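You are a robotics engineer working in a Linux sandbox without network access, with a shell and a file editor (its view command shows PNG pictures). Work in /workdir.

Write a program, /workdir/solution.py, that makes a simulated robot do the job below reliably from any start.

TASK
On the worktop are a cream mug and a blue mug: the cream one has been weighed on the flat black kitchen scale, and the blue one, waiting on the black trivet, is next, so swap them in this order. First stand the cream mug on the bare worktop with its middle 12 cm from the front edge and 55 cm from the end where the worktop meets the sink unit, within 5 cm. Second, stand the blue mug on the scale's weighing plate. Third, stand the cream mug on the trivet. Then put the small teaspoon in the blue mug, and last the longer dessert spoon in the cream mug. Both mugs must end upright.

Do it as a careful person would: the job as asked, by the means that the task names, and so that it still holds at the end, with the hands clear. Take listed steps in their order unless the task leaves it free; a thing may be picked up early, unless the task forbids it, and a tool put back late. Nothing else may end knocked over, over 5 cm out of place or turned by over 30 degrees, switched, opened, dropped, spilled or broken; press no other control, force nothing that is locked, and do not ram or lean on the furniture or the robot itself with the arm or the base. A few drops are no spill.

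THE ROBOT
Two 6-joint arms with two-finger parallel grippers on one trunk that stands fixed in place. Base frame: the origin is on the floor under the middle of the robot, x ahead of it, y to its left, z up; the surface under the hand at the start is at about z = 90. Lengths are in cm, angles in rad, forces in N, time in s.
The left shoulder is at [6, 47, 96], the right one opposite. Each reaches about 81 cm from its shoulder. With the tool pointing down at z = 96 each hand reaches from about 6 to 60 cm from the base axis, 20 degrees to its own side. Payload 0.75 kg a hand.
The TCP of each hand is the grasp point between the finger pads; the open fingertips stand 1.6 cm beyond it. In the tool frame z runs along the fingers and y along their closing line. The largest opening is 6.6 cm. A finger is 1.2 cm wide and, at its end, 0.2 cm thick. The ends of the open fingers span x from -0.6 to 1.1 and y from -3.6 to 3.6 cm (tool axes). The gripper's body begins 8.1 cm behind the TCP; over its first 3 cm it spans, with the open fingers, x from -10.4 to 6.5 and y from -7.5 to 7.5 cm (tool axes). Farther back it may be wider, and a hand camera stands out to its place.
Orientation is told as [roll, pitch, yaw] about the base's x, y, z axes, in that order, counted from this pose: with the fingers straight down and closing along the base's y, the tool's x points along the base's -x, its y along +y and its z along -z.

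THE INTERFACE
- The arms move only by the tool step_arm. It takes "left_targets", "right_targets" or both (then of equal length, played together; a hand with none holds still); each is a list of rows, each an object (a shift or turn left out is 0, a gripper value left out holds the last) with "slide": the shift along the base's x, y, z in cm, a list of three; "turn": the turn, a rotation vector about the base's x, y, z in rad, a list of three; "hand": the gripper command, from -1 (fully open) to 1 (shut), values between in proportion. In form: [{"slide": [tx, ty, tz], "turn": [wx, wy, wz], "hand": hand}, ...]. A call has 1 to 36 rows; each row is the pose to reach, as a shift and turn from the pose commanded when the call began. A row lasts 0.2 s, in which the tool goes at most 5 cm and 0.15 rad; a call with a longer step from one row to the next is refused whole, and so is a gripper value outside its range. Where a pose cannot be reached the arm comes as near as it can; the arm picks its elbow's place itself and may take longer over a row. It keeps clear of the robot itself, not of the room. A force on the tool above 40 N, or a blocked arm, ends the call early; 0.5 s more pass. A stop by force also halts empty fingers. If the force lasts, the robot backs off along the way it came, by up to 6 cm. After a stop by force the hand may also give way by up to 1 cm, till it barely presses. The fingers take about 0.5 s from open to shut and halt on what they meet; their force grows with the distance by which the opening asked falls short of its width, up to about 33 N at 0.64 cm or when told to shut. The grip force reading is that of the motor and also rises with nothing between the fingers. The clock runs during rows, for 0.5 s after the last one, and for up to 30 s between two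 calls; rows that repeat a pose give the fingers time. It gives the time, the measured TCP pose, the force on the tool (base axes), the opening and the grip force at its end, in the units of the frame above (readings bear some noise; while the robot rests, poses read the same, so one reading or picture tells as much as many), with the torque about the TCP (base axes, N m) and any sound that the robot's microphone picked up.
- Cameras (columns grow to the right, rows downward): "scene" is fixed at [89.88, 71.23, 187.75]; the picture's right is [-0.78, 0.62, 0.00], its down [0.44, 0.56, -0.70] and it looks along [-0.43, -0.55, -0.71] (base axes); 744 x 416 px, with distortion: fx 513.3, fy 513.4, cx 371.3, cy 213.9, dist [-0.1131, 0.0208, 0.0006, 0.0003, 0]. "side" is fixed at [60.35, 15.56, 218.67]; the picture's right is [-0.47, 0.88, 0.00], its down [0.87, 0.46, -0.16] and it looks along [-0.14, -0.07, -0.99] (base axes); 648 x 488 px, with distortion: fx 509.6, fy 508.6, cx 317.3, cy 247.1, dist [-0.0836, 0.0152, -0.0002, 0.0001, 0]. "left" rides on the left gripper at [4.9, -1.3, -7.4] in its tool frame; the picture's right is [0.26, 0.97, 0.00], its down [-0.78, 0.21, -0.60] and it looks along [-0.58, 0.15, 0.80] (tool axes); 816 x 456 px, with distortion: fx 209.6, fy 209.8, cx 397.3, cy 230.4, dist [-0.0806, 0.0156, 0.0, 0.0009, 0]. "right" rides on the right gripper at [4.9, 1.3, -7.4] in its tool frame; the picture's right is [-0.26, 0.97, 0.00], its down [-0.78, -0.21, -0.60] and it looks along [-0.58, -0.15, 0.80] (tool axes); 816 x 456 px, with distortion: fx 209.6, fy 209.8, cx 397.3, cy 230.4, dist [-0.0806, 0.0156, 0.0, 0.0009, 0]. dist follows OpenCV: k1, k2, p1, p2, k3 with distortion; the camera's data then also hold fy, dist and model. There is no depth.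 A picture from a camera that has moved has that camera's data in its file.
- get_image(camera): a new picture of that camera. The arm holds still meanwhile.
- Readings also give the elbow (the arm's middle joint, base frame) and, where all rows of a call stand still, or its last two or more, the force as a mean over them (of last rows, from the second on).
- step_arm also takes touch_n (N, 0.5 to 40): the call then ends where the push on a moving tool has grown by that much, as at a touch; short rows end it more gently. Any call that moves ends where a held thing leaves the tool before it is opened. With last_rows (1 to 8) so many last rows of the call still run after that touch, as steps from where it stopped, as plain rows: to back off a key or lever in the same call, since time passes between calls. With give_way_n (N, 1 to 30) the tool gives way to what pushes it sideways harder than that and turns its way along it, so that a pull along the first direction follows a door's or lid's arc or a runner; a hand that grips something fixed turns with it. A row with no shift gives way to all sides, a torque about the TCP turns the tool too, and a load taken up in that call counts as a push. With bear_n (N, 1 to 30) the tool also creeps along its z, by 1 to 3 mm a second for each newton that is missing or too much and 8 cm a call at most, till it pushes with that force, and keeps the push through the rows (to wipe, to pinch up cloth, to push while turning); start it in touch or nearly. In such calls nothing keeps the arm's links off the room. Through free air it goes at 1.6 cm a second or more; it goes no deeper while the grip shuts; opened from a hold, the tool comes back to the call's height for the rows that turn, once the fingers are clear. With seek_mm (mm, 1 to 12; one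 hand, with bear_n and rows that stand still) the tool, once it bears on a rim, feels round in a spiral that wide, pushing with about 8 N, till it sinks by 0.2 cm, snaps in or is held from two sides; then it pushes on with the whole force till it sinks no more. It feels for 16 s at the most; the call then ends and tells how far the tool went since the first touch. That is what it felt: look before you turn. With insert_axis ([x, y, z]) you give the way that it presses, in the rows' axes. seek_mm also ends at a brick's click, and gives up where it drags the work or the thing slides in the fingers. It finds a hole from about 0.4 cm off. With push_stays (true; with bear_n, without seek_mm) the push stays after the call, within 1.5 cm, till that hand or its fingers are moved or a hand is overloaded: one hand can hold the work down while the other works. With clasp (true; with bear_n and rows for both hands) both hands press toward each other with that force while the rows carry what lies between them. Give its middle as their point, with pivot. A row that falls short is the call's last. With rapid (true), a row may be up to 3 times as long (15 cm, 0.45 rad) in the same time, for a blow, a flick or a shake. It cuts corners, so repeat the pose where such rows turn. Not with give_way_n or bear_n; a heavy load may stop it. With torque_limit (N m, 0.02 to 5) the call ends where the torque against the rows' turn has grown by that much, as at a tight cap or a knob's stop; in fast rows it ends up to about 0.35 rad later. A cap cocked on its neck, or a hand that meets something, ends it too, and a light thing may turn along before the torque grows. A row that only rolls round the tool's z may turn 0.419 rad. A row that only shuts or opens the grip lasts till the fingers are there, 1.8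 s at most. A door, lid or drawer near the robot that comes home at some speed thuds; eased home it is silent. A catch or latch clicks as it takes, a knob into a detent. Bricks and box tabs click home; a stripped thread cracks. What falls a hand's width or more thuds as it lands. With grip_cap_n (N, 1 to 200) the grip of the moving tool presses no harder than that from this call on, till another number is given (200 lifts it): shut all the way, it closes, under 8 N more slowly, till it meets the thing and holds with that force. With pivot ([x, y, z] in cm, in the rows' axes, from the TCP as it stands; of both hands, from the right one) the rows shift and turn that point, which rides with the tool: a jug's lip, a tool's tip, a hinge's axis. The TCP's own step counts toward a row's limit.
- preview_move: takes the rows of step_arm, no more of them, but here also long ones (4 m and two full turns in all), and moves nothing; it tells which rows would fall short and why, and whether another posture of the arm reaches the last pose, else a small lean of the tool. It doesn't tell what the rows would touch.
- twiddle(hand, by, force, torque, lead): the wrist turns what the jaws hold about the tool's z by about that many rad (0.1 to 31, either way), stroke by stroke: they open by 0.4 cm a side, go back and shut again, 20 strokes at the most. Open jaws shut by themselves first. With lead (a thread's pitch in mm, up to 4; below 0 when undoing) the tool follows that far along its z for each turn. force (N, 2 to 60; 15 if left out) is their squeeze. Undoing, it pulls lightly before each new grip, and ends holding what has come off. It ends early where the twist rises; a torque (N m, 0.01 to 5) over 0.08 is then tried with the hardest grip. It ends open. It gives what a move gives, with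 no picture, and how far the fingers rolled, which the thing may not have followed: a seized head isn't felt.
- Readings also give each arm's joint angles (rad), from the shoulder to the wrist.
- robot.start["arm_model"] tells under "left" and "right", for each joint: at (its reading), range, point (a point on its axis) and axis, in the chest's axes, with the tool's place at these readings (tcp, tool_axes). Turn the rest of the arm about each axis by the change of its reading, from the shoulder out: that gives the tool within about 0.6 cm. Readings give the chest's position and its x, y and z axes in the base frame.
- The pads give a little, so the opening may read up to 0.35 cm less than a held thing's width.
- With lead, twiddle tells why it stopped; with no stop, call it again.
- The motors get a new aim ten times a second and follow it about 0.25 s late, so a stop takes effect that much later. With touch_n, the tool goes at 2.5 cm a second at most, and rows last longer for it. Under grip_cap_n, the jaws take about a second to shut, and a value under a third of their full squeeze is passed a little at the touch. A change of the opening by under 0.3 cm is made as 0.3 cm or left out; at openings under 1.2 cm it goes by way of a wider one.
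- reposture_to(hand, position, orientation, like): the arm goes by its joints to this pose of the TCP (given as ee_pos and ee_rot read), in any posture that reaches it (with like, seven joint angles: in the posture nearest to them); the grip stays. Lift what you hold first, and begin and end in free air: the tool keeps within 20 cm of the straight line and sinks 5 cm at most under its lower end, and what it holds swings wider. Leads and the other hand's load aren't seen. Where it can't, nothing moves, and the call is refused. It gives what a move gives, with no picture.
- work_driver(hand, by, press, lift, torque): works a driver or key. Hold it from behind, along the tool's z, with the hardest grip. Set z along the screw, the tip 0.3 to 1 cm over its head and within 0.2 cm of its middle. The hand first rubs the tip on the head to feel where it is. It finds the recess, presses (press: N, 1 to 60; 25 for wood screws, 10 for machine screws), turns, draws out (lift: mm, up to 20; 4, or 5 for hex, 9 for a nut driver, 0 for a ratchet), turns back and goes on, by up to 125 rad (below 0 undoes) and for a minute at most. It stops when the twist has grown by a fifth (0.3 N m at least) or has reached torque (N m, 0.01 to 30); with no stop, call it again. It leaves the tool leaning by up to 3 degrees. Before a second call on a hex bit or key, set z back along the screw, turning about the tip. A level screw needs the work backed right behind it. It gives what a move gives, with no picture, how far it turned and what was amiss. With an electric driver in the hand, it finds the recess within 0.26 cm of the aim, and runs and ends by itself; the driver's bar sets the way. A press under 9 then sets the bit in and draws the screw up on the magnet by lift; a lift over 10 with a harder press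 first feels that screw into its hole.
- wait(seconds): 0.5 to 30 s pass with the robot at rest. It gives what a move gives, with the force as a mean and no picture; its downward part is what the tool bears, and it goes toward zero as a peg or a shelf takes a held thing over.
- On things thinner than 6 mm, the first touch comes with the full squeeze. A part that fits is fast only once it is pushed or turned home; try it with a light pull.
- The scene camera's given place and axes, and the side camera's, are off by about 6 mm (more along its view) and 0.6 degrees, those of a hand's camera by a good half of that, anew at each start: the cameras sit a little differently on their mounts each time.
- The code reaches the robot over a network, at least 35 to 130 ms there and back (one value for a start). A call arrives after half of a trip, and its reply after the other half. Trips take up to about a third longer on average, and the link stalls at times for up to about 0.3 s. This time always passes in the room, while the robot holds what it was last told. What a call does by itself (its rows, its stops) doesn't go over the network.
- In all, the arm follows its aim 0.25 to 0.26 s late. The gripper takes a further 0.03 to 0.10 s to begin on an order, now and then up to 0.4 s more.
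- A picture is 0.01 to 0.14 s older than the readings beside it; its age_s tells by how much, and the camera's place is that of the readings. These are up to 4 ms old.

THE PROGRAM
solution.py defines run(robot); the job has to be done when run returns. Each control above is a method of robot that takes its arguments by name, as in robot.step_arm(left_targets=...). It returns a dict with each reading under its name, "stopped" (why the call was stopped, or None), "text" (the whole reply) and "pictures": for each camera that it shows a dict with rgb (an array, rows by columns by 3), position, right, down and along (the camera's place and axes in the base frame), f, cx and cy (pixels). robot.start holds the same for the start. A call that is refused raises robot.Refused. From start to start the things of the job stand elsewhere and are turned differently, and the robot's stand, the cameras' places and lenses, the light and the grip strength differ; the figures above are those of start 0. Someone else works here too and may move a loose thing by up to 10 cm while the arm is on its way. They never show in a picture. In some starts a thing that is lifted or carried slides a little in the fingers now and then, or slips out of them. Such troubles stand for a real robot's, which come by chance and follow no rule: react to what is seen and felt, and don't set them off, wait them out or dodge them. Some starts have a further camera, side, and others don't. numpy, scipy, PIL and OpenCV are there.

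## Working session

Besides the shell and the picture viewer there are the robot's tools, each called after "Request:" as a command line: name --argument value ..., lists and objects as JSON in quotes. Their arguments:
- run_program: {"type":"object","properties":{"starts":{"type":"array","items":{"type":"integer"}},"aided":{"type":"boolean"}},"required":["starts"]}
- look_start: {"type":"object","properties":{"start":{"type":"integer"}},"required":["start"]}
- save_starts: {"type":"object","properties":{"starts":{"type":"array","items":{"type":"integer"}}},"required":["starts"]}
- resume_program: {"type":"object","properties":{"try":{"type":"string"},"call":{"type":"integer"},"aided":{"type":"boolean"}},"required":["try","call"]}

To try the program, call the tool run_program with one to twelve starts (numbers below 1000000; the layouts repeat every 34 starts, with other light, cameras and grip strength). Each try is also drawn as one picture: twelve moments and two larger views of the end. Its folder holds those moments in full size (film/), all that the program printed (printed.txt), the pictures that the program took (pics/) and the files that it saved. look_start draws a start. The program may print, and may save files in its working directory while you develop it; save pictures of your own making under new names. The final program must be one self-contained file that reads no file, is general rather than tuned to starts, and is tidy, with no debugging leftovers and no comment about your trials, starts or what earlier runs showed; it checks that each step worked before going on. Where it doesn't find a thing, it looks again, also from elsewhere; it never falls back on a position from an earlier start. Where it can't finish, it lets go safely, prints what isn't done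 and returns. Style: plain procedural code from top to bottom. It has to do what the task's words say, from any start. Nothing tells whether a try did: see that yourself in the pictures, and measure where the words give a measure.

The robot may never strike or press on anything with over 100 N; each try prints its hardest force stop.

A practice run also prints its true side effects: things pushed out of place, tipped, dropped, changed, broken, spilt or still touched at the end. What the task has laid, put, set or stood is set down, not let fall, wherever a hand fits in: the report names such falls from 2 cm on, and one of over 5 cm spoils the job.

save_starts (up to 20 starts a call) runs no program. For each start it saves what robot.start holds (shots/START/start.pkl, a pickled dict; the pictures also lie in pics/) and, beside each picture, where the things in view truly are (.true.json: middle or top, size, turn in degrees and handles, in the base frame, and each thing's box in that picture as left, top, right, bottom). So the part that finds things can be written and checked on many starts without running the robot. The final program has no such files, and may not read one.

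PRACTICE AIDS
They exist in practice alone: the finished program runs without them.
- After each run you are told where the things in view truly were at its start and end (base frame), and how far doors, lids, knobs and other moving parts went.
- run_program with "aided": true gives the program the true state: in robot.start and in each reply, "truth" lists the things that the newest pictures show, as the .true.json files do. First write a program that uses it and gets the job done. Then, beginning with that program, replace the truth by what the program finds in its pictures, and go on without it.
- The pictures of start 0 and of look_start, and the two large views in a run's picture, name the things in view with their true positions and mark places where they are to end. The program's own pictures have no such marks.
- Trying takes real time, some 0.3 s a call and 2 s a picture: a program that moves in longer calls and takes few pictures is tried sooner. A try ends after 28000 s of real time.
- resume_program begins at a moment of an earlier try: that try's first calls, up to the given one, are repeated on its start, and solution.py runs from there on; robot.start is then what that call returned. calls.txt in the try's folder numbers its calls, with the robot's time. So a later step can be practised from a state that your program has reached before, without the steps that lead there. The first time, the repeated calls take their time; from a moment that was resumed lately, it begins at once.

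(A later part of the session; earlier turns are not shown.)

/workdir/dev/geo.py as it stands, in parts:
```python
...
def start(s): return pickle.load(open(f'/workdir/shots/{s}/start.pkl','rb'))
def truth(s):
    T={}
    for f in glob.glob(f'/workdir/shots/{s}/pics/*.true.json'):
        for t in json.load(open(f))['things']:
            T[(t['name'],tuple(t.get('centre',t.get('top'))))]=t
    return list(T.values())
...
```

```bash
cd /workdir && cat src/c_arm.py
```

```text
# ---------------------------------------------------------------- the arms

def new_arm(start, hand):
    """Model and state of an arm.

    errors holds six joint offsets and the turn and shift of the camera on its mount, then a shift of the map.
    grip is the true grasp point in the frame of the tool that carries the camera.
    """
    model, chest = start["arm_model"][hand], np.array(start["chest position"], float)
    axes = np.array(model["axis"], float)[JOINTS]
    arm = {"at": np.array(model["at"])[JOINTS], "range": np.array(model["range"])[JOINTS],
           "axes": axes / length(axes)[:, None], "points": np.array(model["point"])[JOINTS] + chest,
           "tcp": np.array(model["tcp"]) + chest,
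           "tool": Rotation.from_matrix(np.array(model["tool_axes"]).T).as_matrix(),
           "errors": np.zeros(15), "doubt": np.diag(np.repeat([0.012, 0.05, 0.006, 0.3, 0.3], 3) ** 2),
           "grip": np.zeros(3), "fingertips": [], "lag bias": np.zeros((2, 6)), "load": 0.0}
    arm["shoulder"] = arm["points"][1]
    take_reading(arm, start, hand)
    arm["command"] = arm["joints"] + lag_limits(arm, arm["joints"]).mean(0)
    camera = camera_of(start["pictures"][hand])
    position, rotation = chain(arm, arm["joints"])[:2]
    arm["mount"] = rotation.T @ (camera["position"] - position), camera["axes"] @ rotation
    return arm


def take_reading(arm, reply, hand):
    arm["joints"] = np.array(reply[hand + "_joint angles"], float)[JOINTS]
    arm["opening"] = reply[hand + "_width"]


def chain(arm, joints):
    """Position and rotation of the tool, and axes and points of the joints, by the nominal model."""
    rotation, shift, axes, points = np.eye(3), np.zeros(3), [], []
    for axis, point, step in zip(arm["axes"], arm["points"], turn(arm["axes"] * (joints - arm["at"])[:, None])):
        axes.append(rotation @ axis)
        points.append(rotation @ point + shift)
        shift, rotation = shift + rotation @ (point - step @ point), rotation @ step
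    return rotation @ arm["tcp"] + shift, rotation @ arm["tool"], np.array(axes), np.array(points)


def true_chain(arm, joints, point):
    """As chain, but calibrated, and for a given point of the tool."""
    errors = arm["errors"]
    position, rotation, axes, points = chain(arm, joints + errors[:6])
    position = position + rotation @ errors[9:12] + errors[12:]
    rotation = rotation @ turn(errors[6:9])
    return position + rotation @ point, rotation, axes, points


def pose(arm):
    """True position of the grasp point and true rotation of the tool."""
    return true_chain(arm, arm["joints"], arm["grip"])[:2]


def solve(arm, position, rotation, joints):
    """Joint readings near the given ones that put the grasp point at this pose, and by how much they miss it."""
    for _ in range(40):
        here, facing, axes, points = true_chain(arm, joints, arm["grip"])
        miss = np.r_[position - here, 20 * turn_of(rotation @ facing.T)]
        if length(miss) < 0.01:
            break
        slope = np.vstack([np.cross(axes, here - points).T, 20 * axes.T])
        step = np.linalg.solve(slope.T @ slope + np.diag([0.5, 0.5, 0.5, 8, 0.5, 8]), slope.T @ miss)
        joints = np.clip(joints + np.clip(step, -0.3, 0.3), *joint_limits(arm))
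    return joints, length(miss)


def joint_limits(arm):
    """Limits with a margin. The elbow keeps a bend, as friction reads as a large force on a stretched arm."""
    low, high = arm["range"][:, 0] + 0.02, arm["range"][:, 1] - 0.02
    low[2] = 0.8
    return low, high


def heading_to(arm, point):
    return np.arctan2(point[1] - arm["shoulder"][1], point[0] - arm["shoulder"][0])


def reach_to(arm, point):
    return length(point[:2] - arm["shoulder"][:2])


def facing(arm, point, tilt, roll=0.0):
    """Rotation of a tool at this point whose fingers lean outward by tilt from straight down."""
    return turn(UP * heading_to(arm, point)) @ turn([0, -tilt, 0]) @ turn(UP * roll) @ TOOL_DOWN


def posture(arm, position, rotation):
    """Joint readings for a pose, with the elbow up and the forearm unrolled, and their miss."""
    heading = heading_to(arm, position)
    local = turn(-UP * heading) @ rotation
    tilt = np.arctan2(local[0, 2], -local[2, 2])
    roll = turn_of(turn([0, tilt, 0]) @ local @ TOOL_DOWN)[2]
    sign = np.sign(arm["axes"][:, 2])
    guess = np.array([heading * sign[0], 0.2, 1.3, 0, np.pi - 1.5 - tilt, roll * sign[5]])
    guess[3:] -= arm["errors"][3:6]
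    return solve(arm, position, rotation, guess)


def can_reach(arm, position, rotation):
    return posture(arm, position, rotation)[1] < 0.15


def lag_limits(arm, joints):
    """How far each joint's command must lead it to move it backward (row 0) or forward (row 1).

    Friction holds the shoulder and the elbow back in proportion to the weight that they lift.
    """
    position, _, _, points = chain(arm, joints)
    tool, elbow, wrist = (reach_to(arm, point) for point in (position, points[2], points[4]))
    elbow = np.copysign(elbow, joints[1] + 0.2)
    limits = np.array([[-1.5, -0.75 * (tool + wrist) / 2, -0.62 * ((tool + wrist) / 2 - elbow), -3, -5, -5],
                       [1.5, 2, 1, 3, 5, 5]])
    limits[:, [1, 2, 4]] -= arm["load"] * np.array([[0.25], [0.1]]) * [tool, tool - elbow, 3 * (tool - wrist)]
    return limits / 1000 + arm["lag bias"]


def path_to(arm, position, rotation, speed):
    """Joint readings, one set a row, on an easy way round the shoulder to a pose."""
    start, here = arm["joints"], pose(arm)[0]
    goal = posture(arm, position, rotation)[0]
    swing = turn_of(rotation @ pose(arm)[1].T)
    count = int(1.5 * max(length(position - here) / speed, np.abs(goal - start).max() / (0.06 * speed),
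                          length(swing) / (0.035 * speed))) + 1
    first, last = (np.array([heading_to(arm, p), reach_to(arm, p), p[2]]) for p in (here, position))
    path = []
    for share in (1 - np.cos(np.linspace(0, np.pi, count + 1)[1:-1])) / 2:
        heading, reach, z = first + share * (last - first)
        between = start + share * (goal - start)
        point = at_height(arm["shoulder"] + reach * level(heading), z)
        path.append(solve(arm, point, true_chain(arm, between, arm["grip"])[1], between)[0])
    return path + [goal]


def commands_for(arm, path):
    """Joint commands that make the soft joints follow a path, in steps that a row allows."""
    commands, before = [arm["command"]], arm["joints"]
    lag = np.clip(arm["command"] - before, *(lag_limits(arm, before) + [[-0.006], [0.006]]))
    for joints in path:
        limits, step = lag_limits(arm, joints), joints - before
        moving = np.abs(step) > 0.002
        lag = np.where(moving, np.where(step > 0, limits[1], limits[0]), lag)
        before = np.where(moving, joints, before)
        previous, command = commands[-1], before + lag
        (p0, r0), (p1, r1) = chain(arm, previous)[:2], chain(arm, command)[:2]
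        parts = int(max(length(p1 - p0) / 4.5, length(turn_of(r1 @ r0.T)) / 0.135)) + 1
        commands += [previous + (command - previous) * (k + 1) / parts for k in range(parts)]
    return commands[1:]


def step(world, hand, rows, **options):
    reply = world["robot"].step_arm(**{hand + "_targets": rows}, **options)
    for name, arm in world["arms"].items():
        take_reading(arm, reply, name)
    return reply


def follow(world, hand, path, learn):
    """Run along a path. Gives why the arm stopped early, or None."""
    arm = world["arms"][hand]
    commands = commands_for(arm, path)
    commands.append(commands[-1])
    approach = path[-1] - ([arm["joints"]] + path)[int(0.6 * len(path))]
    for first in range(0, len(commands), 36):
        origin, base = chain(arm, arm["command"])[:2]
        part = commands[first:first + 36]
        rows = [{"slide": (p - origin).tolist(), "turn": turn_of(r @ base.T).tolist()}
                for p, r, _, _ in (chain(arm, command) for command in part)]
        stopped = step(world, hand, rows)["stopped"]
        arm["command"] = part[-1]
        if stopped:
            arm["command"] = arm["joints"]
            return stopped
    if learn:
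        surprise = np.clip(arm["command"] - arm["joints"] - lag_limits(arm, arm["joints"]), -0.015, 0.015)
        for joint in (0, 1, 2, 4):
            if abs(approach[joint]) > 0.002:
                side = int(approach[joint] > 0)
                arm["lag bias"][side, joint] += 0.7 * surprise[side, joint]
    return None


def move(world, hand, position, rotation, speed=3.5, within=None, free=True):
    """Bring the grasp point to a true pose; with within, correct till it is that near.

    free is False where the way may end against something. A far-reaching arm that friction has stopped
    goes on more slowly. Gives why the arm stopped early, or None.
    """
    arm = world["arms"][hand]
    for _ in range(4):
        stopped = follow(world, hand, path_to(arm, position, rotation, speed), free)
        if stopped and "force" in stopped and arm["joints"][2] < 1.1 and speed > 0.6:
            speed /= 2
        elif stopped or within is None or length(pose(arm)[0] - position) < within:
            break
    return stopped


def set_opening(world, hand, opening):
    step(world, hand, [{"hand": float(np.clip(1 - 2 * opening / FULL_OPENING, -1, 1))}])


# ---------------------------------------------------------------- taking pictures

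def hand_view(world, hand, picture):
    """A hand camera's picture with its true pose. A match with the map also improves the arm's calibration."""
    arm = world["arms"][hand]
    position, rotation, axes, points = true_chain(arm, arm["joints"], arm["mount"][0])
    expected = dict(camera_of(picture), position=position, axes=arm["mount"][1] @ rotation.T, hand=hand)
    camera = (register(expected, world["map"], (1.6, 0.8)) if arm.get("calibrated") else None) \
        or register(expected, world["map"], (6, 1.6, 0.8))
    if camera is not None:
        lever = position - true_chain(arm, arm["joints"], np.zeros(3))[0]
        slope = np.block([[axes.T, rotation, np.zeros((3, 6))],
                          [np.cross(axes, position - points).T, np.cross(rotation.T, lever).T, rotation, np.eye(3)]])
        surprise = np.r_[turn_of(camera["axes"].T @ expected["axes"]), camera["position"] - position]
        doubt = arm["doubt"] + np.diag(np.repeat([0.001, 0.003, 0.002, 0.01, 0.05], 3) ** 2)
        noise = camera["doubt"] + np.diag(np.repeat([0.001, 0.03], 3) ** 2)
        gain = doubt @ slope.T @ np.linalg.inv(slope @ doubt @ slope.T + noise)
        arm["errors"], arm["doubt"] = arm["errors"] + gain @ surprise, doubt - gain @ slope @ doubt
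        arm["calibrated"] = True
        position, rotation = true_chain(arm, arm["joints"], arm["mount"][0])[:2]
    camera = dict(expected, position=position, axes=arm["mount"][1] @ rotation.T, matched=camera is not None)
    if arm["opening"] > FULL_OPENING - 0.1 and len(arm["fingertips"]) < 7:
        find_fingertips(arm, camera)
    return camera


def find_fingertips(arm, camera):
    """Fit the outline of the open fingers, to learn where they are from the camera."""
    origin, rotation = true_chain(arm, arm["joints"], np.zeros(3))[:2]
    image = blur(np.log(gray_of(camera) + 8), 0.8)

    def contrast(shifts):
        total = 0
        for side in (-1, 1):
            corners = project(camera, (FINGER_OUTLINE * [1, side, 1] + shifts[:, None]) @ rotation.T + origin)
            runs = np.diff(corners, axis=1)[:, :, None]
            outward = side * runs[..., ::-1] * [-1, 1] / length(runs)[..., None]
            edge = corners[:, :-1, None] + runs * np.linspace(0.08, 0.92, 10)[:, None]
            total = total + np.tanh(sample(image, edge + outward) - sample(image, edge - outward)).mean((1, 2))
        return total / 2

    shift, score = climb(contrast, [0.33, 0, 0.1], [0.35] * 3, tries=500)
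    if score > 0.3:
        arm["fingertips"].append(np.r_[shift, score])
        fits = np.array(arm["fingertips"])
        arm["grip"] = np.median(fits[fits[:, 3] > 0.85 * fits[:, 3].max(), :3], axis=0)


def look(world, name):
    """A new picture of a camera, with its true pose."""
    picture = world["robot"].get_image(camera=name)["pictures"][name]
    if name in HANDS:
        return hand_view(world, name, picture)
    return dict(world["fixed"][name], rgb=camera_of(picture)["rgb"])


def speckle_map(cameras):
    patterns = np.array([speckle(camera, AREA) for camera in cameras])
    return (patterns.sum(0) / np.sqrt(np.maximum((patterns != 0).sum(0), 1) ** 1.75)).astype(np.float32)


def set_up(robot):
    """Calibrate the cameras and the arms from the first pictures. Gives the world and those views."""
    start = robot.start
    pictures = dict(start["pictures"])
    for name in ("scene", *HANDS):
        if name not in pictures:
            pictures[name] = robot.get_image(camera=name)["pictures"][name]
    given = {name: camera_of(picture) for name, picture in pictures.items()}
    cameras = adjust_together(given, {hand: np.array(start[hand + "_ee_pos"]) for hand in HANDS})
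    world = {"robot": robot, "fixed": {name: camera for name, camera in cameras.items() if name not in HANDS},
             "arms": {hand: new_arm(dict(start, pictures=pictures), hand) for hand in HANDS}}
    world["map"] = speckle_map(world["fixed"].values())
    return world, [*world["fixed"].values(), *(hand_view(world, hand, pictures[hand]) for hand in HANDS)]
```

```bash
cd /workdir && cat src/e_job.py
```

```text
# ---------------------------------------------------------------- keeping clear

def balls_at(position, rotation):
    return np.c_[GRIPPER[:, :3] @ rotation.T + position, GRIPPER[:, 3]]


def mug_balls(mug):
    body = mug["at"] + UP * MUG_HEIGHT / 2
    return np.array([[*body, MUG_RADIUS], [*(body + (MUG_HANDLE - 2) * level(mug["yaw"])), 2.0]])


def gap_to_mugs(world, balls, but=None):
    """The least distance from balls to the standing mugs and their handles."""
    gaps = []
    for name in set(MUGS) - {but}:
        for *middle, radius in mug_balls(world["things"][name]):
            beside = length(balls[:, :2] - middle[:2]) - radius
            above = balls[:, 2] - middle[2] - MUG_HEIGHT / 2
            gaps.append(np.where(above > 0, np.hypot(np.maximum(beside, 0), above), beside) - balls[:, 3])
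    return np.min(gaps)


def gap_to_stand(world, name, points):
    """Level distance from points to the scale or the trivet; negative over it."""
    stand = world["things"][name]
    local = ((points - stand["at"]) @ turn(UP * stand["yaw"]))[..., :2]
    if name == "trivet":
        return length(local) - TRIVET_RADIUS
    beyond = np.maximum(SCALE_BODY[0] - local, local - SCALE_BODY[1])
    return length(np.maximum(beyond, 0)) + np.minimum(beyond.max(-1), 0)


def free_worktop(world, name):
    """Places on a grid over the worktop, and how much bare room a mug would have round it at each."""
    things = world["things"]
    places = grid_of((world["edge"], world["edge"] + 42, world["end"] - 88, world["end"]), 0.5, TOP).reshape(-1, 3)
    gaps = [places[:, 0] - world["edge"], world["end"] - places[:, 1],
            gap_to_stand(world, "scale", places), gap_to_stand(world, "trivet", places)]
    gaps += [length((places - things[other]["at"])[:, :2]) - MUG_HANDLE - 2 for other in set(MUGS) - {name}]
    for spoon, (size, width) in SPOONS.items():
        for share in np.linspace(0.1, 1, 10) if spoon in things else ():
            part = things[spoon]["at"] + share * size * level(things[spoon]["yaw"])
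            gaps.append(length((places - part)[:, :2]) - (width / 2 if share < 0.35 else 0.6))
    return places, np.min(gaps, axis=0) - MUG_RADIUS


def raised(arm, position, rotation, z):
    """The point at height z over a position, drawn back toward the shoulder as far as the reach demands."""
    for back in range(0, 40, 2):
        point = at_height(position - back * level(heading_to(arm, position)), max(z, position[2]))
        if posture(arm, point, rotation)[1] < 0.6:
            break
    return point


def travel(world, hand, position, rotation):
    """Move an empty hand to a pose, over the top of everything unless the way is short."""
    arm = world["arms"][hand]
    here, facing_now = pose(arm)
    if length((position - here)[:2]) > 5 or length(turn_of(rotation @ facing_now.T)) > 0.4:
        if here[2] < SAFE_HEIGHT - 1:
            move(world, hand, raised(arm, here, facing_now, SAFE_HEIGHT), facing_now)
        if position[2] < SAFE_HEIGHT - 1:
            move(world, hand, raised(arm, position, rotation, SAFE_HEIGHT), rotation)
    move(world, hand, position, rotation, within=0.5)


def rest(world, hand):
    """Take a hand out of the way, to its own side."""
    arm = world["arms"][hand]
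    position = at_height(arm["shoulder"] + [25, 0, 0], SAFE_HEIGHT + 2)
    if length(pose(arm)[0] - position) > 4:
        travel(world, hand, position, facing(arm, position, 0.0))


def other_hand(hand):
    return HANDS[1 - HANDS.index(hand)]


def nearer_first(world, point):
    return sorted(HANDS, key=lambda hand: reach_to(world["arms"][hand], point))


def look_at(world, hand, point, distance, tilt):
    """A picture by a hand that stands at the safe height, this far short of a point."""
    arm = world["arms"][hand]
    reach = np.clip(reach_to(arm, point) - distance, 18, 42 + 18 * np.sin(tilt))
    position = at_height(arm["shoulder"] + reach * level(heading_to(arm, point)), SAFE_HEIGHT)
    travel(world, hand, position, facing(arm, position, tilt))
    return look(world, hand)


def find(world, names, views=()):
    """Find things in these and new fixed views, then from more and more places, till all are found."""
    views = [*views, *(look(world, name) for name in world["fixed"])]
    names = [name for name in names if not locate(world, name, views)]
    lookouts = [(hand, np.array([x, y * side, TOP])) for x, y in ((50, 8), (36, 20), (48, 32), (34, 2))
                for hand, side in zip(HANDS, (1, -1))]
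    while names:
        if not lookouts:
            raise Trouble(f"the {names[0]} cannot be found")
        hand, point = lookouts.pop(0)
        rest(world, other_hand(hand))
        views = [*views[-3:], look_at(world, hand, point, 14, 0.3)]
        names = [name for name in names if not locate(world, name, views)]


# ---------------------------------------------------------------- moving a mug

def rim_pinch(arm, foot, tilt, side):
    """Pose of a tool that leans by tilt and pinches the rim at one side of a mug standing on foot."""
    depth = np.interp(tilt, [0.5, 0.75], [3.0, 2.3])
    near, far = -0.7 / np.cos(tilt), depth * np.sin(tilt) + 0.5 * np.cos(tilt)
    offset = (np.sqrt((MUG_RADIUS - MUG_WALL) ** 2 - (far - near) ** 2 / 4) + MUG_RADIUS) / 2
    heading = heading_to(arm, foot) + side * np.arcsin(offset / reach_to(arm, foot))
    along = level(heading) * np.sin(tilt) - UP * np.cos(tilt)
    position = (foot + UP * MUG_HEIGHT + side * offset * level(heading + np.pi / 2)
                - (far + near) / 2 * level(heading) + (depth - FINGERTIP) * along)
    return position, facing(arm, position, tilt)


def can_pinch(world, hand, name, foot, tilt, side):
    position, rotation = rim_pinch(world["arms"][hand], foot, tilt, side)
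    return (can_reach(world["arms"][hand], position + 3 * UP, rotation)
            and gap_to_mugs(world, balls_at(position, rotation), name) > 0.5)


def parking_goal(world):
    return np.array([world["edge"] + PARKING[0], world["end"] - PARKING[1], TOP])


def place_for(world, name, stand):
    """Where the foot of a mug is to go: the middle of a stand, or bare worktop as near the goal as there is room."""
    if stand:
        return world["things"][stand]["at"]
    places, room = free_worktop(world, name)
    distance = length(places - parking_goal(world))
    best = np.argmax(np.minimum(room, 1.8) - 0.5 * distance - 10 * np.maximum(distance - 3.3, 0))
    if room[best] < 0.3:
        raise Trouble("the place on the worktop is not free")
    return places[best]


def plan_carry(world, name, stand):
    """Hand, tilt and side of the most upright pinch that reaches a mug and its place, and the shift from that place.

    A far place on a stand is taken a little toward the arm. If no arm reaches both, the shift leads to
    a bare spot from which the other arm can go on.
    """
    mug, goal = world["things"][name], place_for(world, name, stand)
    pinches = [(hand, tilt, side) for tilt in np.radians(np.arange(16, 56, 3)) for hand in nearer_first(world, goal)
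               for side in (1, -1)
               if abs(wrap(heading_to(world["arms"][hand], mug["at"]) + side * np.pi / 2 - mug["yaw"])) > 1.2
               and can_pinch(world, hand, name, mug["at"], tilt, side)]
    for hand, tilt, side in pinches:
        for slack in (0, np.interp(tilt, [0.55, 0.85], [0, 3.4]) if stand else 0):
            shift = -slack * level(heading_to(world["arms"][hand], goal))
            if can_pinch(world, hand, name, goal + shift, tilt, side):
                return hand, tilt, side, shift
    places, room = free_worktop(world, name)
    places = places[room > 3]
    farthest = np.max([length(places[:, :2] - arm["shoulder"][:2]) for arm in world["arms"].values()], axis=0)
    for place in places[np.argsort(farthest + 0.3 * length(places - mug["at"]))[:200:20]]:
        for hand, tilt, side in pinches:
            if length(place - mug["at"]) > 5 and can_pinch(world, hand, name, place, tilt, side):
                return hand, tilt, side, place - goal
    raise Trouble(f"the {name} is out of reach")


def hover(arm, position):
    """A point from which the hand's camera sees the whole of the mug that it would pinch at position."""
    return position + 6 * UP - 4 * level(heading_to(arm, position))


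def pinch_rim(world, hand, name, tilt, side):
    """Take hold of a mug, unless it turns out not to stand where it did. Tells whether it is held."""
    arm, planned = world["arms"][hand], world["things"][name]
    position, rotation = rim_pinch(arm, planned["at"], tilt, side)
    set_opening(world, hand, FULL_OPENING)
    travel(world, hand, hover(arm, position), rotation)
    for height in (3, 0):
        if not locate(world, name, [look(world, hand)]) or length(world["things"][name]["at"] - planned["at"]) > 1.5:
            return False
        position, rotation = rim_pinch(arm, world["things"][name]["at"], tilt, side)
        if height:
            move(world, hand, position + height * UP, rotation, 2, within=0.3)
    set_opening(world, hand, 3.2)
    move(world, hand, position, rotation, 1.5, free=False)
    if pose(arm)[0][2] < position[2] + 1.2:
        if length(pose(arm)[0] - position) > 0.35:
            move(world, hand, position, rotation, 1.5)
        set_opening(world, hand, 0)
    if 0.25 < arm["opening"] < 1.8:
        return True
    let_go(world, hand)
    return False


def let_go(world, hand):
    """Open the fingers on a rim gently and lift them out of the mug."""
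    arm = world["arms"][hand]
    position, rotation = pose(arm)
    step(world, hand, [{"hand": 1 - 2 * opening / FULL_OPENING} for opening in (0.4, 0.8, 1.2, 1.7, 2.4, 3.2)])
    arm["load"] = 0.0
    move(world, hand, position + 3.5 * UP, rotation, 1.5)
    set_opening(world, hand, FULL_OPENING)
    move(world, hand, hover(arm, position), rotation)


def way_for_mug(world, name, start, goal):
    """Places for a carried mug's foot to pass: low, and round the other mug; over it only if there is no other way."""
    start, goal = at_height(start, TOP + STAND_HEIGHT + 2.4), at_height(goal, TOP + STAND_HEIGHT + 2.4)
    across = np.cross(UP, goal - start) / max(length(goal - start), 1)
    balls = mug_balls(dict(world["things"][name], at=np.zeros(3)))
    needed = min(2.0, *(gap_to_mugs(world, balls + [*end, 0], name) - 0.5 for end in (start, goal)))
    for detour in (0, 3, -3, 6, -6, 10, -10, 14, -14):
        middle = (start + goal) / 2 + detour * across
        feet = np.r_[np.linspace(start, middle, 8), np.linspace(middle, goal, 8)]
        if middle[0] > world["edge"] + 5 and min(gap_to_mugs(world, balls + [*foot, 0], name) for foot in feet) > needed:
            return [start, middle, goal] if detour else [start, goal]
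    return [start + MUG_HEIGHT * UP, goal + MUG_HEIGHT * UP, goal]


def carry_mug(world, hand, name, stand, tilt, side, shift):
    """Carry the held mug to its place and set it down there. It ends early if the mug slips out."""
    arm, mug = world["arms"][hand], world["things"][name]
    arm["load"], here = 1.0, mug["at"]
    extra = pose(arm)[0][2] - rim_pinch(arm, here, tilt, side)[0][2]

    def bring(foot, speed, **options):
        position, rotation = rim_pinch(arm, foot + extra * UP, tilt, side)
        position = raised(arm, position, rotation, position[2])
        return not move(world, hand, position, rotation, speed, **options) and arm["opening"] > 0.25

    goal = place_for(world, name, stand) + shift
    for _ in range(3):
        if not all(bring(foot, 2.0) for foot in way_for_mug(world, name, here, goal)):
            break
        here, views = goal, [look(world, camera) for camera in (hand, *world["fixed"])]
        if stand and locate(world, stand, views) and length(place_for(world, name, stand) + shift - goal) > 1.0:
            goal = place_for(world, name, stand) + shift
            if not can_pinch(world, hand, name, goal, tilt, side):
                goal = mug["at"]
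            continue
        bring(goal - 0.6 * UP, 1.0, free=False)
        break
    world["things"][name] = dict(mug, at=goal)
    let_go(world, hand)


def stands_right(world, name, stand):
    mug = world["things"][name]
    if stand:
        return np.abs(mug["at"] - world["things"][stand]["at"]) @ [0, 0, 1] < 0.5 and np.abs(mug["at"] - world["things"][stand]["at"]).max() < 3.3
    return mug["at"][2] < TOP + 0.5 and length(mug["at"] - parking_goal(world)) < 4.3


def stand_mug(world, name, stand):
    """Stand a mug on the scale or the trivet, or with no stand at its place on the worktop."""
    views = []
    for _ in range(8):
        find(world, [*MUGS, "scale", "trivet"], views)
        if stands_right(world, name, stand):
            return
        hand, tilt, side, shift = plan_carry(world, name, stand)
        rest(world, other_hand(hand))
        if pinch_rim(world, hand, name, tilt, side):
            carry_mug(world, hand, name, stand, tilt, side, shift)
        views = [look(world, hand)]
    raise Trouble(f"the {name} does not get to its place")


# ---------------------------------------------------------------- moving a spoon

def handle_pinches(spoon):
    """Poses that pinch a lying spoon's handle with the bowl on the camera's side, the most upright first."""
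    along, across = level(spoon["yaw"]), level(spoon["yaw"] + np.pi / 2)
    leans = [(a, b, twist) for a in (0, 0.2, -0.2, 0.4, -0.4) for b in (0, 0.18, -0.18, 0.35, -0.35)
             for twist in (0, 0.16, -0.16)]
    for a, b, twist in sorted(leans, key=lambda lean: np.abs(lean) @ [1, 2, 1]):
        z = (a * along + b * across - UP) / length(a * along + b * across - UP)
        y = np.cross(z, -level(spoon["yaw"] + twist))
        tips = spoon["at"] + SPOON_GRIP * along + UP * (0.4 * abs(a) + abs(b))
        yield tips - FINGERTIP * z, np.column_stack([np.cross(y, z), y, z]) / [length(y), length(y), 1]


def spoon_in_tool(spoon, position, rotation):
    """Where the tip of the bowl is in the tool once the fingers have shut on the handle at this pose."""
    return (spoon["at"] + 0.7 * UP - position) @ rotation * [1, 0, 1]


def dip_poses(world, hand, mug, tip):
    """Rotation of a tool from which the held spoon hangs down, and its positions over and in a mug; or None."""
    arm, floor = world["arms"][hand], world["things"][mug]["at"] + MUG_FLOOR * UP
    upright = np.pi / 2 - np.arctan2(tip[2] - 0.9, tip[0])
    for tilt in upright + np.array([-0.15, 0, -0.3, 0.15, 0.3]):
        rotation = facing(arm, floor, tilt)
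        inside = floor - rotation @ tip
        over = inside + (MUG_HEIGHT - MUG_FLOOR + 2) * UP
        if tilt < 1.9 and can_reach(arm, over, rotation) and gap_to_mugs(world, balls_at(inside, rotation), mug) > 0.5:
            return rotation, over, inside
    return None


def plan_spoon(world, name, mug):
    """A hand and a pinch that can both take a spoon and put it in the mug."""
    spoon = world["things"][name]
    for hand in nearer_first(world, spoon["at"]):
        for position, rotation in handle_pinches(spoon):
            if (gap_to_mugs(world, balls_at(position, rotation)) > 1.0
                    and all(can_reach(world["arms"][hand], position + z * UP, rotation) for z in (0, 4))
                    and dip_poses(world, hand, mug, spoon_in_tool(spoon, position, rotation))):
                return hand, position, rotation
    raise Trouble(f"the {name} is out of reach")


def pinch_handle(world, name, mug):
    """Take hold of a spoon, unless it turns out not to lie where it did. Gives the hand, or None."""
    planned = world["things"][name]
    hand, position, rotation = plan_spoon(world, name, mug)
    arm = world["arms"][hand]
    set_opening(world, hand, FULL_OPENING)
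    travel(world, hand, position + 4 * UP, rotation)
    if not locate(world, name, [look(world, hand)]):
        return None
    spoon = world["things"][name]
    shift = spoon["at"] - planned["at"] + SPOON_GRIP * (level(spoon["yaw"]) - level(planned["yaw"]))
    if length(shift) > 1.5 or abs(wrap(spoon["yaw"] - planned["yaw"])) > 0.2:
        return None
    set_opening(world, hand, 3.2)
    move(world, hand, position + shift + 1.5 * UP, rotation, 1.5, within=0.3)
    move(world, hand, position + shift - 0.25 * UP, rotation, 1.0, free=False)
    set_opening(world, hand, 0)
    arm["spoon"] = spoon_in_tool(spoon, *pose(arm))
    if 0.15 < arm["opening"] < 1.8:
        return hand
    set_opening(world, hand, 3.2)
    move(world, hand, position + 4 * UP, rotation, 1.5)
    return None


def dip_spoon(world, hand, name, mug):
    """Carry the held spoon to the mug and stand it in there. It ends early if the spoon slips out."""
    arm, watcher = world["arms"][hand], other_hand(hand)
    position, rotation = pose(arm)
    hanging, over, inside = dip_poses(world, hand, mug, arm["spoon"])
    near = over - 8 * level(heading_to(arm, over))
    way = [(position + 3 * UP, rotation), (raised(arm, position, rotation, TOP + 15), rotation),
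           (near, facing(arm, near, 1.2)), (over, hanging)]
    for _ in range(3):
        if any(move(world, hand, *goal, 2.5) or arm["opening"] < 0.15 for goal in way):
            break
        find(world, [mug], [look(world, watcher)])
        before, (hanging, over, inside) = over, dip_poses(world, hand, mug, arm["spoon"])
        if length(over - before) > 1.5:
            way = [(over, hanging)]
            continue
        move(world, hand, over, hanging, 1.5, within=0.3)
        move(world, hand, inside, hanging, 1.5, free=False)
        look(world, watcher)
        break
    position, rotation = pose(arm)
    step(world, hand, [{"hand": 1 - 2 * opening / FULL_OPENING} for opening in (0.5, 1, 1.5, 2, 3, 4, 5, FULL_OPENING)])
    move(world, hand, position - 10 * rotation[:, 2] + 3 * UP, rotation, 1.5)


def put_spoon(world, name, mug):
    for _ in range(8):
        find(world, [name, *MUGS])
        spoon = world["things"][name]
        middle = spoon["at"] + SPOONS[name][0] / 2 * level(spoon["yaw"])
        hand = nearer_first(world, middle)[0]
        rest(world, other_hand(hand))
        find(world, [name], [look_at(world, hand, middle, 3, 0.0)])
        hand = pinch_handle(world, name, mug)
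        if hand:
            look_at(world, other_hand(hand), world["things"][mug]["at"], 24, 0.85)
            dip_spoon(world, hand, name, mug)
            if spoon_is_in(world, hand, name, mug):
                return
    raise Trouble(f"the {name} does not get into the {mug}")


def run(robot):
    steps = [("standing the cream mug on the worktop", stand_mug, "cream mug", None),
             ("standing the blue mug on the scale", stand_mug, "blue mug", "scale"),
             ("standing the cream mug on the trivet", stand_mug, "cream mug", "trivet"),
             ("putting the teaspoon in the blue mug", put_spoon, "teaspoon", "blue mug"),
             ("putting the dessert spoon in the cream mug", put_spoon, "dessert spoon", "cream mug")]
    world, views = set_up(robot)
    try:
        survey(world, views)
        while steps:
            _, action, thing, place = steps[0]
            action(world, thing, place)
            steps.pop(0)
    except (Trouble, robot.Refused) as trouble:
        print(f"Not done, as {trouble}:", "; ".join(words for words, *_ in steps))
    for hand in HANDS:
        rest(world, hand)
```

```bash
cd /workdir && cat dev/mk.sh dev/dbg.py dev/truthfind.py dev/offline.py dev/sheet.py; ls runs
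```

```text
cd /workdir
case $1 in
 truth) cat src/[abce]_*.py dev/truthfind.py dev/dbg.py > solution.py;;
 dbg) cat src/[a-y]_*.py dev/dbg.py > solution.py;;
 final) cat src/[a-y]_*.py > solution.py;;
esac
import pickle, time
np.set_printoptions(linewidth=200,suppress=True,precision=2)
LOGF=open('log.txt','w'); CALLS=[]; LAST={}; LOOKS=[]
def say(*a): print(*a,file=LOGF); LOGF.flush()
def brief(T):
    out=[]
    for t in T or []:
        if t['name'] in('mug','teaspoon','spoon','kitchen scale pan') or (t['name']=='trivet' and 'top' in t):
            out.append((t['name'],tuple(t.get('centre',t.get('top'))),t['yaw'],t.get('tilt')))
    return out
class Rec:
    def __init__(s,r): s.r=r; s.start=r.start; s.Refused=r.Refused; CALLS.append(('start',{},{a:b for a,b in r.start.items()})); LAST['truth']=r.start.get('truth')
    def __getattr__(s,n):
        def f(**k):
            r=getattr(s.r,n)(**k); CALLS.append((n,k,{a:b for a,b in r.items() if a not in('pictures',)}))
            if r.get('truth') is not None:
                LAST['truth']=r['truth']; seen=LAST.setdefault('seen',[])
                for b in brief(r['truth']):
                    if not any(b[0]==o[0] and length(np.array(b[1])-o[1])<0.25 and abs(b[2]-o[2])<3 and b[3]==o[3] for o in seen):
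                        seen.append(b); say('      T',len(CALLS)-1,*b)
            if 'clock' in r: LAST['r']=r
            if r.get('stopped'): say('   STOP',len(CALLS)-1,r['stopped'])
            extra=[a for a in r if 'sound' in a or 'heard' in a]
            if extra: say('   SOUND',[r[a] for a in extra])
            return r
        return f
def dump(): pickle.dump({'calls':CALLS,'looks':LOOKS,'world':LAST.get('world')},open('calls.pkl','wb'))
def tr(name): return [t for t in LAST['truth'] or [] if t['name']==name]
_move=move
def move(world,hand,position,rotation,*a,**k):
    n=len(CALLS); s=_move(world,hand,position,rotation,*a,**k); arm=world['arms'][hand]; p,R=pose(arm)
    say(f'  move {hand[0]} #{len(CALLS)-1} x{len(CALLS)-n} t={LAST["r"]["clock"]}',np.array(position).round(1),'err',p-position,np.degrees(turn_of(R@rotation.T)).round(1),'lag',((arm['command']-arm['joints'])*1000).round(),'w',arm['opening'],'F',LAST['r'][hand+'_ft_force'])
    return s
_so=set_opening
def set_opening(world,hand,o):
    _so(world,hand,o)
    if o==0: say('  shut',world['arms'][hand]['opening'],LAST['r'][hand+'_grasp_force'])
_hv=hand_view
def hand_view(world,hand,picture):
    arm=world['arms'][hand]; p0,R0=pose(arm); c=_hv(world,hand,picture); p,R=pose(arm)
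    say(f'  view {hand[0]} #{len(CALLS)-1}',c['matched'],'dp',p-p0,'dr',np.degrees(turn_of(R@R0.T)).round(1),'grip',arm['grip'])
    return c
def stack():
    import sys; f=sys._getframe(2); out=[]
    while f and f.f_code.co_name!='run': out.append(f.f_code.co_name); f=f.f_back
    return [o for o in out if not o.startswith('<') and o!='g']
def keep(world,name,c,where):
    import copy
    LOOKS.append({'name':name,'call':len(CALLS)-1,'cam':{k:v for k,v in c.items() if k in('axes','position','focal','centre','dist','hand','matched')},'png':cv2.imencode('.png',c['rgb'])[1].tobytes(),'truth':LAST['truth'],'where':where,
      'arms':copy.deepcopy(world['arms']),'things':copy.deepcopy(world.get('things'))})
_look=look
def look(world,name):
    c=_look(world,name); keep(world,name,c,stack()); return c
_set_up=set_up
def set_up(robot):
    world,views=_set_up(robot); LAST['world']={'map':world['map']}
    for n,v in zip([*world['fixed'],*HANDS],views): keep(world,n,v,['start'])
    return world,views
def traced(name):
    f=globals().get(name)
    if f is None: return
    def g(world,*a,**k):
        if name in('stand_mug','put_spoon'): say('==',name,*a)
        r=f(world,*a,**k); say(' ->',name,*[x for x in a if isinstance(x,str)],str(r if name!='plan_spoon' else (r[0],r[1],r[2][:,2])).replace('np.float64','').replace('array',''),f'cpu {time.process_time():.0f}'); return r
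    globals()[name]=g
for _n in('stand_mug','put_spoon','plan_carry','plan_spoon','pinch_rim','pinch_handle','way_for_mug','spoon_is_in'): traced(_n)
_run=run
def run(robot):
    try: _run(Rec(robot))
    finally: dump()
def true_thing(world,name):
    if name in MUGS:
        ms=tr('mug')
        if not ms: return None
        def st(t):
            a=np.radians(t['yaw']); return {'at':at_height(np.array(t['centre'])-1.85*level(a),round(t['foot_top_z'][0],1)),'yaw':a,'tilt':t['tilt']}
        ms=[st(t) for t in ms]
        old=world['things']
        if len(old)<6:
            return sorted(ms,key=lambda m:-m['at'][1])[MUGS.index(name)]
        oth=MUGS[1-MUGS.index(name)]
        if len(ms)==2: return max(ms,key=lambda m:length(m['at']-old[oth]['at'])-length(m['at']-old[name]['at']))
        return ms[0] if length(ms[0]['at']-old[oth]['at'])>length(ms[0]['at']-old[name]['at']) else None
    if name in SPOONS:
        t=tr({'teaspoon':'teaspoon','dessert spoon':'spoon'}[name])
        if not t: return None
        t=t[0]; a=wrap(np.radians(t['yaw'])+np.pi)
        return {'at':at_height(np.array(t['centre'])-SPOONS[name][0]/2*level(a),t['foot_top_z'][0]),'yaw':a,'tilt':t['tilt']}
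    t=[t for t in tr({'scale':'kitchen scale pan','trivet':'trivet'}[name]) if 'top' in t]
    return {'at':np.array(t[0]['top']),'yaw':np.radians(t[0]['yaw']+90)} if t else None
def locate(world,name,views):
    t=true_thing(world,name)
    if t is None: say(' not seen',name); return False
    old=world['things'].get(name)
    if old is None or length(old['at']-t['at'])>0.5: say(' at',name,t['at'],round(np.degrees(t['yaw'])),t.get('tilt'),'was',old and old['at'])
    world['things'][name]=t; return True
def survey(world,views):
    w=tr('clear worktop end')[0]['top']; world['edge'],world['end']=w[0]-33,w[1]+36; world['things']={}
    find(world,[*MUGS,'scale','trivet',*SPOONS],views)
def spoon_is_in(world,hand,name,mug):
    look(world,other_hand(hand)); look(world,'scene')
    t=tr({'teaspoon':'teaspoon','dessert spoon':'spoon'}[name]); say(' spoon',t)
    return bool(t) and length((np.array(t[0]['centre'])-world['things'][mug]['at'])[:2])<5 and t[0]['centre'][2]>96
import sys; sys.path.insert(0,'/workdir/dev')
import glob, pickle, json
exec(''.join(open(f).read() for f in sorted(glob.glob('/workdir/src/[a-y]_*.py'))))
from geo import start, truth, save
np.set_printoptions(linewidth=200,suppress=True,precision=2)
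class Fake:
    def __init__(s,st): s.start=st
import sys
from PIL import Image, ImageDraw
out=sys.argv[1]; cols=int(sys.argv[2]); sc=float(sys.argv[3]); fs=sys.argv[4:]
ims=[Image.open(f).convert('RGB') for f in fs]
ims=[i.resize((int(i.width*sc),int(i.height*sc)),Image.LANCZOS) for i in ims]
w=max(i.width for i in ims); h=max(i.height for i in ims)
W=Image.new('RGB',(w*cols,h*((len(ims)+cols-1)//cols)))
for k,(i,f) in enumerate(zip(ims,fs)):
    ImageDraw.Draw(i).text((4,4),f.split('/')[-1],fill=(255,0,0))
    W.paste(i,((k%cols)*w,(k//cols)*h))
W.save(out)
003_start6
004_start0
005_start0
005_start4
005_start5
006_start0
007_start0
007_start34
008_start0
008_start1
008_start2
009_start1
009_start12
009_start15
009_start2
009_start5
009_start8
```

```bash
cd /workdir && cat dev/geo.py; cat > /tmp/s.py <<'E'
import sys; sys.path.insert(0,'/workdir/dev')
from offline import *
for t in truth(3): print(t)
for s in range(40):
    st=start(s); print(s,[ (k,v['rgb'].shape[:2]) for k,v in st['pictures'].items()], np.round(st['pictures']['scene']['position']), np.round(st['pictures']['side']['position']) if 'side' in st['pictures'] else None)
E
python /tmp/s.py
```

```text
import numpy as np, cv2, pickle, json, glob
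from scipy.spatial.transform import Rotation as Rot
def axes(c): return np.array([c['right'],c['down'],c['along']],float)
def project(c,P):
    q=(np.asarray(P,float)-c['position'])@axes(c).T
    z=np.maximum(q[...,2],1e-3); x=q[...,0]/z; y=q[...,1]/z
    k1,k2,p1,p2,k3=c['dist']; r2=x*x+y*y
    g=1+r2*(k1+r2*(k2+r2*k3))
    u=c['f']*(x*g+2*p1*x*y+p2*(r2+2*x*x))+c['cx']; v=c['fy']*(y*g+p1*(r2+2*y*y)+2*p2*x*y)+c['cy']
    return np.stack([u,v],-1)
def ortho(c,x0,x1,y0,y1,res,z=90,img=None):
    X,Y=np.meshgrid(np.arange(x0,x1,res),np.arange(y0,y1,res),indexing='ij')
    uv=project(c,np.stack([X,Y,np.full_like(X,z)],-1)).astype(np.float32)
    return cv2.remap(c['rgb'] if img is None else img,uv[...,0],uv[...,1],cv2.INTER_LINEAR)
def start(s): return pickle.load(open(f'/workdir/shots/{s}/start.pkl','rb'))
def truth(s):
    T={}
    for f in glob.glob(f'/workdir/shots/{s}/pics/*.true.json'):
        for t in json.load(open(f))['things']:
            T[(t['name'],tuple(t.get('centre',t.get('top'))))]=t
    return list(T.values())
def save(n,im): cv2.imwrite('/workdir/v/'+n,np.ascontiguousarray(im[...,::-1]) if im.ndim==3 else im)
{'name': 'mug', 'centre': [54.8, 2.6, 96.5], 'size': [11.6, 7.8, 9.5], 'yaw': -90.0, 'tilt': 0, 'foot_top_z': [91.8, 101.3], 'handles': [[54.8, -2.8, 97.3]], 'box': [-49, 165, 129, 216]}
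{'name': 'clear worktop end', 'top': [60.0, 9.0, 90.0], 'size': [66.0, 60.0], 'yaw': -90.0}
{'name': 'mug', 'centre': [55.0, -15.4, 96.5], 'size': [11.6, 7.8, 9.5], 'yaw': -90.0, 'tilt': 0, 'foot_top_z': [91.8, 101.3], 'handles': [[55.0, -20.8, 97.3]], 'box': [-156, 112, -8, 197]}
{'name': 'kitchen scale pan', 'top': [54.8, 4.4, 91.8], 'size': [14.6, 14.0], 'yaw': -90.0}
{'name': 'trivet', 'top': [55.0, -13.6, 91.8], 'size': [12.2, 12.2], 'yaw': -90.0}
{'name': 'teaspoon', 'centre': [39.3, 21.4, 90.7], 'size': [14.0, 2.9, 1.4], 'yaw': -87.0, 'tilt': 0, 'foot_top_z': [90.0, 91.4], 'handles': [[39.2, 23.3, 90.7]], 'box': [157, 106, 262, 147]}
{'name': 'spoon', 'centre': [35.5, -28.5, 90.9], 'size': [18.9, 3.9, 1.8], 'yaw': -134.0, 'tilt': 0, 'foot_top_z': [90.0, 91.8], 'handles': [[37.3, -26.6, 90.8]]}
{'name': 'kitchen scale tare button', 'centre': [44.4, -1.1, 91.9], 'handles': [[44.4, -1.1, 92.1]], 'moves': 'slides', 'axis': [0.0, 0.0, -1.0], 'now': -0.0, 'shut_open': [0.0, 0.2], 'box': [-6, 98, 30, 119]}
{'name': 'trivet', 'centre': [55.0, -13.6, 90.9], 'size': [18.0, 18.0, 1.8], 'yaw': -90.0, 'tilt': 0, 'foot_top_z': [90.0, 91.8], 'box': [-169, 66, 56, 196]}
{'name': 'kitchen scale', 'centre': [53.0, 4.4, 90.9], 'size': [17.0, 22.0, 1.8], 'yaw': -90.0, 'tilt': 0, 'foot_top_z': [90.0, 91.8], 'box': [-50, 73, 175, 194]}
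0 [('scene', (416, 744)), ('right', (456, 816)), ('left', (456, 816)), ('side', (488, 648))] [ 90.  71. 188.] [ 60.  16. 219.]
1 [('scene', (416, 744)), ('right', (456, 816)), ('left', (456, 816)), ('side', (488, 648))] [ 48. -66. 193.] [ 60.  10. 220.]
2 [('scene', (416, 744)), ('right', (456, 816)), ('left', (456, 816)), ('side', (488, 648))] [ 35.  61. 188.] [ 67. -38. 203.]
3 [('scene', (416, 744)), ('right', (456, 816)), ('left', (456, 816)), ('side', (488, 648))] [ 39.  67. 183.] [ 70.  20. 206.]
4 [('scene', (416, 744)), ('right', (456, 816)), ('left', (456, 816)), ('side', (488, 648))] [ 69.  66. 191.] [ 46.   8. 215.]
5 [('scene', (416, 744)), ('right', (456, 816)), ('left', (456, 816)), ('side', (488, 648))] [ 84.  96. 214.] [ 83.  28. 212.]
6 [('scene', (416, 744)), ('right', (456, 816)), ('left', (456, 816)), ('side', (488, 648))] [ 59.  70. 181.] [ 78.   1. 205.]
7 [('scene', (416, 744)), ('right', (456, 816)), ('left', (456, 816)), ('side', (488, 648))] [ 89.  55. 188.] [ 41.   2. 212.]
8 [('scene', (416, 744)), ('right', (456, 816)), ('left', (456, 816)), ('side', (488, 648))] [ 71.  77. 176.] [ 84. -25. 204.]
9 [('scene', (416, 744)), ('right', (456, 816)), ('left', (456, 816)), ('side', (488, 648))] [ 36. -80. 166.] [ 49.  37. 207.]
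10 [('scene', (416, 744)), ('right', (456, 816)), ('left', (456, 816)), ('side', (488, 648))] [ 55. -47. 196.] [ 69.  15. 214.]
11 [('scene', (416, 744)), ('right', (456, 816)), ('left', (456, 816)), ('side', (488, 648))] [ 90.  66. 193.] [ 29.  -3. 217.]
12 [('scene', (416, 744)), ('right', (456, 816)), ('left', (456, 816)), ('side', (488, 648))] [ 61. -52. 192.] [ 61.  18. 209.]
13 [('scene', (416, 744)), ('right', (456, 816)), ('left', (456, 816)), ('side', (488, 648))] [ 75.  53. 191.] [ 76. -21. 202.]
14 [('scene', (416, 744)), ('right', (456, 816)), ('left', (456, 816)), ('side', (488, 648))] [ 55. -67. 192.] [ 63.  -9. 219.]
15 [('scene', (416, 744)), ('right', (456, 816)), ('left', (456, 816)), ('side', (488, 648))] [ 60. -65. 194.] [ 71.  19. 220.]
16 [('scene', (416, 744)), ('right', (456, 816)), ('left', (456, 816)), ('side', (488, 648))] [ 68.  76. 192.] [ 68. -14. 218.]
17 [('scene', (416, 744)), ('right', (456, 816)), ('left', (456, 816)), ('side', (488, 648))] [  2. -51. 189.] [ 36.   8. 218.]
18 [('scene', (416, 744)), ('right', (456, 816)), ('left', (456, 816)), ('side', (488, 648))] [ 78.  97. 163.] [ 66.  14. 219.]
19 [('scene', (416, 744)), ('right', (456, 816)), ('left', (456, 816)), ('side', (488, 648))] [ 93.  56. 192.] [ 16.  16. 208.]
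20 [('scene', (416, 744)), ('right', (456, 816)), ('left', (456, 816)), ('side', (488, 648))] [ 78.  76. 196.] [ 76. -28. 214.]
21 [('scene', (416, 744)), ('right', (456, 816)), ('left', (456, 816)), ('side', (488, 648))] [ 59. -72. 173.] [ 78.  15. 205.]
22 [('scene', (416, 744)), ('right', (456, 816)), ('left', (456, 816)), ('side', (488, 648))] [ 81.  81. 171.] [ 85. -17. 211.]
23 [('scene', (416, 744)), ('right', (456, 816)), ('left', (456, 816)), ('side', (488, 648))] [ 75.  81. 174.] [ 66.  -3. 215.]
24 [('scene', (416, 744)), ('right', (456, 816)), ('left', (456, 816)), ('side', (488, 648))] [ 94.  64. 184.] [ 61.  20. 211.]
25 [('scene', (416, 744)), ('right', (456, 816)), ('left', (456, 816)), ('side', (488, 648))] [ 66.  76. 181.] [ 68.  -7. 214.]
26 [('scene', (416, 744)), ('right', (456, 816)), ('left', (456, 816)), ('side', (488, 648))] [ -2. -56. 182.] [ 58.  15. 219.]
27 [('scene', (416, 744)), ('right', (456, 816)), ('left', (456, 816)), ('side', (488, 648))] [ 74.  95. 169.] [ 87.  13. 211.]
28 [('scene', (416, 744)), ('right', (456, 816)), ('left', (456, 816)), ('side', (488, 648))] [ 77.  88. 161.] [ 82.  26. 207.]
29 [('scene', (416, 744)), ('right', (456, 816)), ('left', (456, 816)), ('side', (488, 648))] [ 88.  89. 168.] [ 24.  -2. 215.]
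30 [('scene', (416, 744)), ('right', (456, 816)), ('left', (456, 816)), ('side', (488, 648))] [ 39.  61. 188.] [ 79.  13. 207.]
31 [('scene', (416, 744)), ('right', (456, 816)), ('left', (456, 816)), ('side', (488, 648))] [ 93. 109. 186.] [ 57.  12. 210.]
32 [('scene', (416, 744)), ('right', (456, 816)), ('left', (456, 816)), ('side', (488, 648))] [ 67. -98. 211.] [ 51.  28. 220.]
33 [('scene', (416, 744)), ('right', (456, 816)), ('left', (456, 816)), ('side', (488, 648))] [ 50.  69. 187.] [ 66.   6. 214.]
34 [('scene', (416, 744)), ('right', (456, 816)), ('left', (456, 816)), ('side', (488, 648))] [ 52.  98. 165.] [ 25. -19. 213.]
35 [('scene', (416, 744)), ('right', (456, 816)), ('left', (456, 816)), ('side', (488, 648))] [ 17. -59. 191.] [ 28.  -2. 217.]
36 [('scene', (416, 744)), ('right', (456, 816)), ('left', (456, 816)), ('side', (488, 648))] [ 81.  73. 176.] [ 78. -17. 207.]
37 [('scene', (416, 744)), ('right', (456, 816)), ('left', (456, 816)), ('side', (488, 648))] [ 74.  87. 160.] [ 71.  16. 207.]
38 [('scene', (416, 744)), ('right', (456, 816)), ('left', (456, 816)), ('side', (488, 648))] [  0. -53. 184.] [ 63. -29. 211.]
39 [('scene', (416, 744)), ('right', (456, 816)), ('left', (456, 816)), ('side', (488, 648))] [ 55. -74. 184.] [ 44. -13. 216.]
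```

```bash
cd /workdir && ls shots/0/pics; python dev/sheet.py v/sc_a.png 3 0.85 $(for s in 0 1 2 3 4 5 6 7 8 9 10 11; do ls shots/$s/pics/*scene.png; done)
```

```text
000_left.json
000_left.png
000_left.true.json
000_right.json
000_right.png
000_right.true.json
000_scene.json
000_scene.png
000_scene.true.json
000_side.json
000_side.png
000_side.true.json
```

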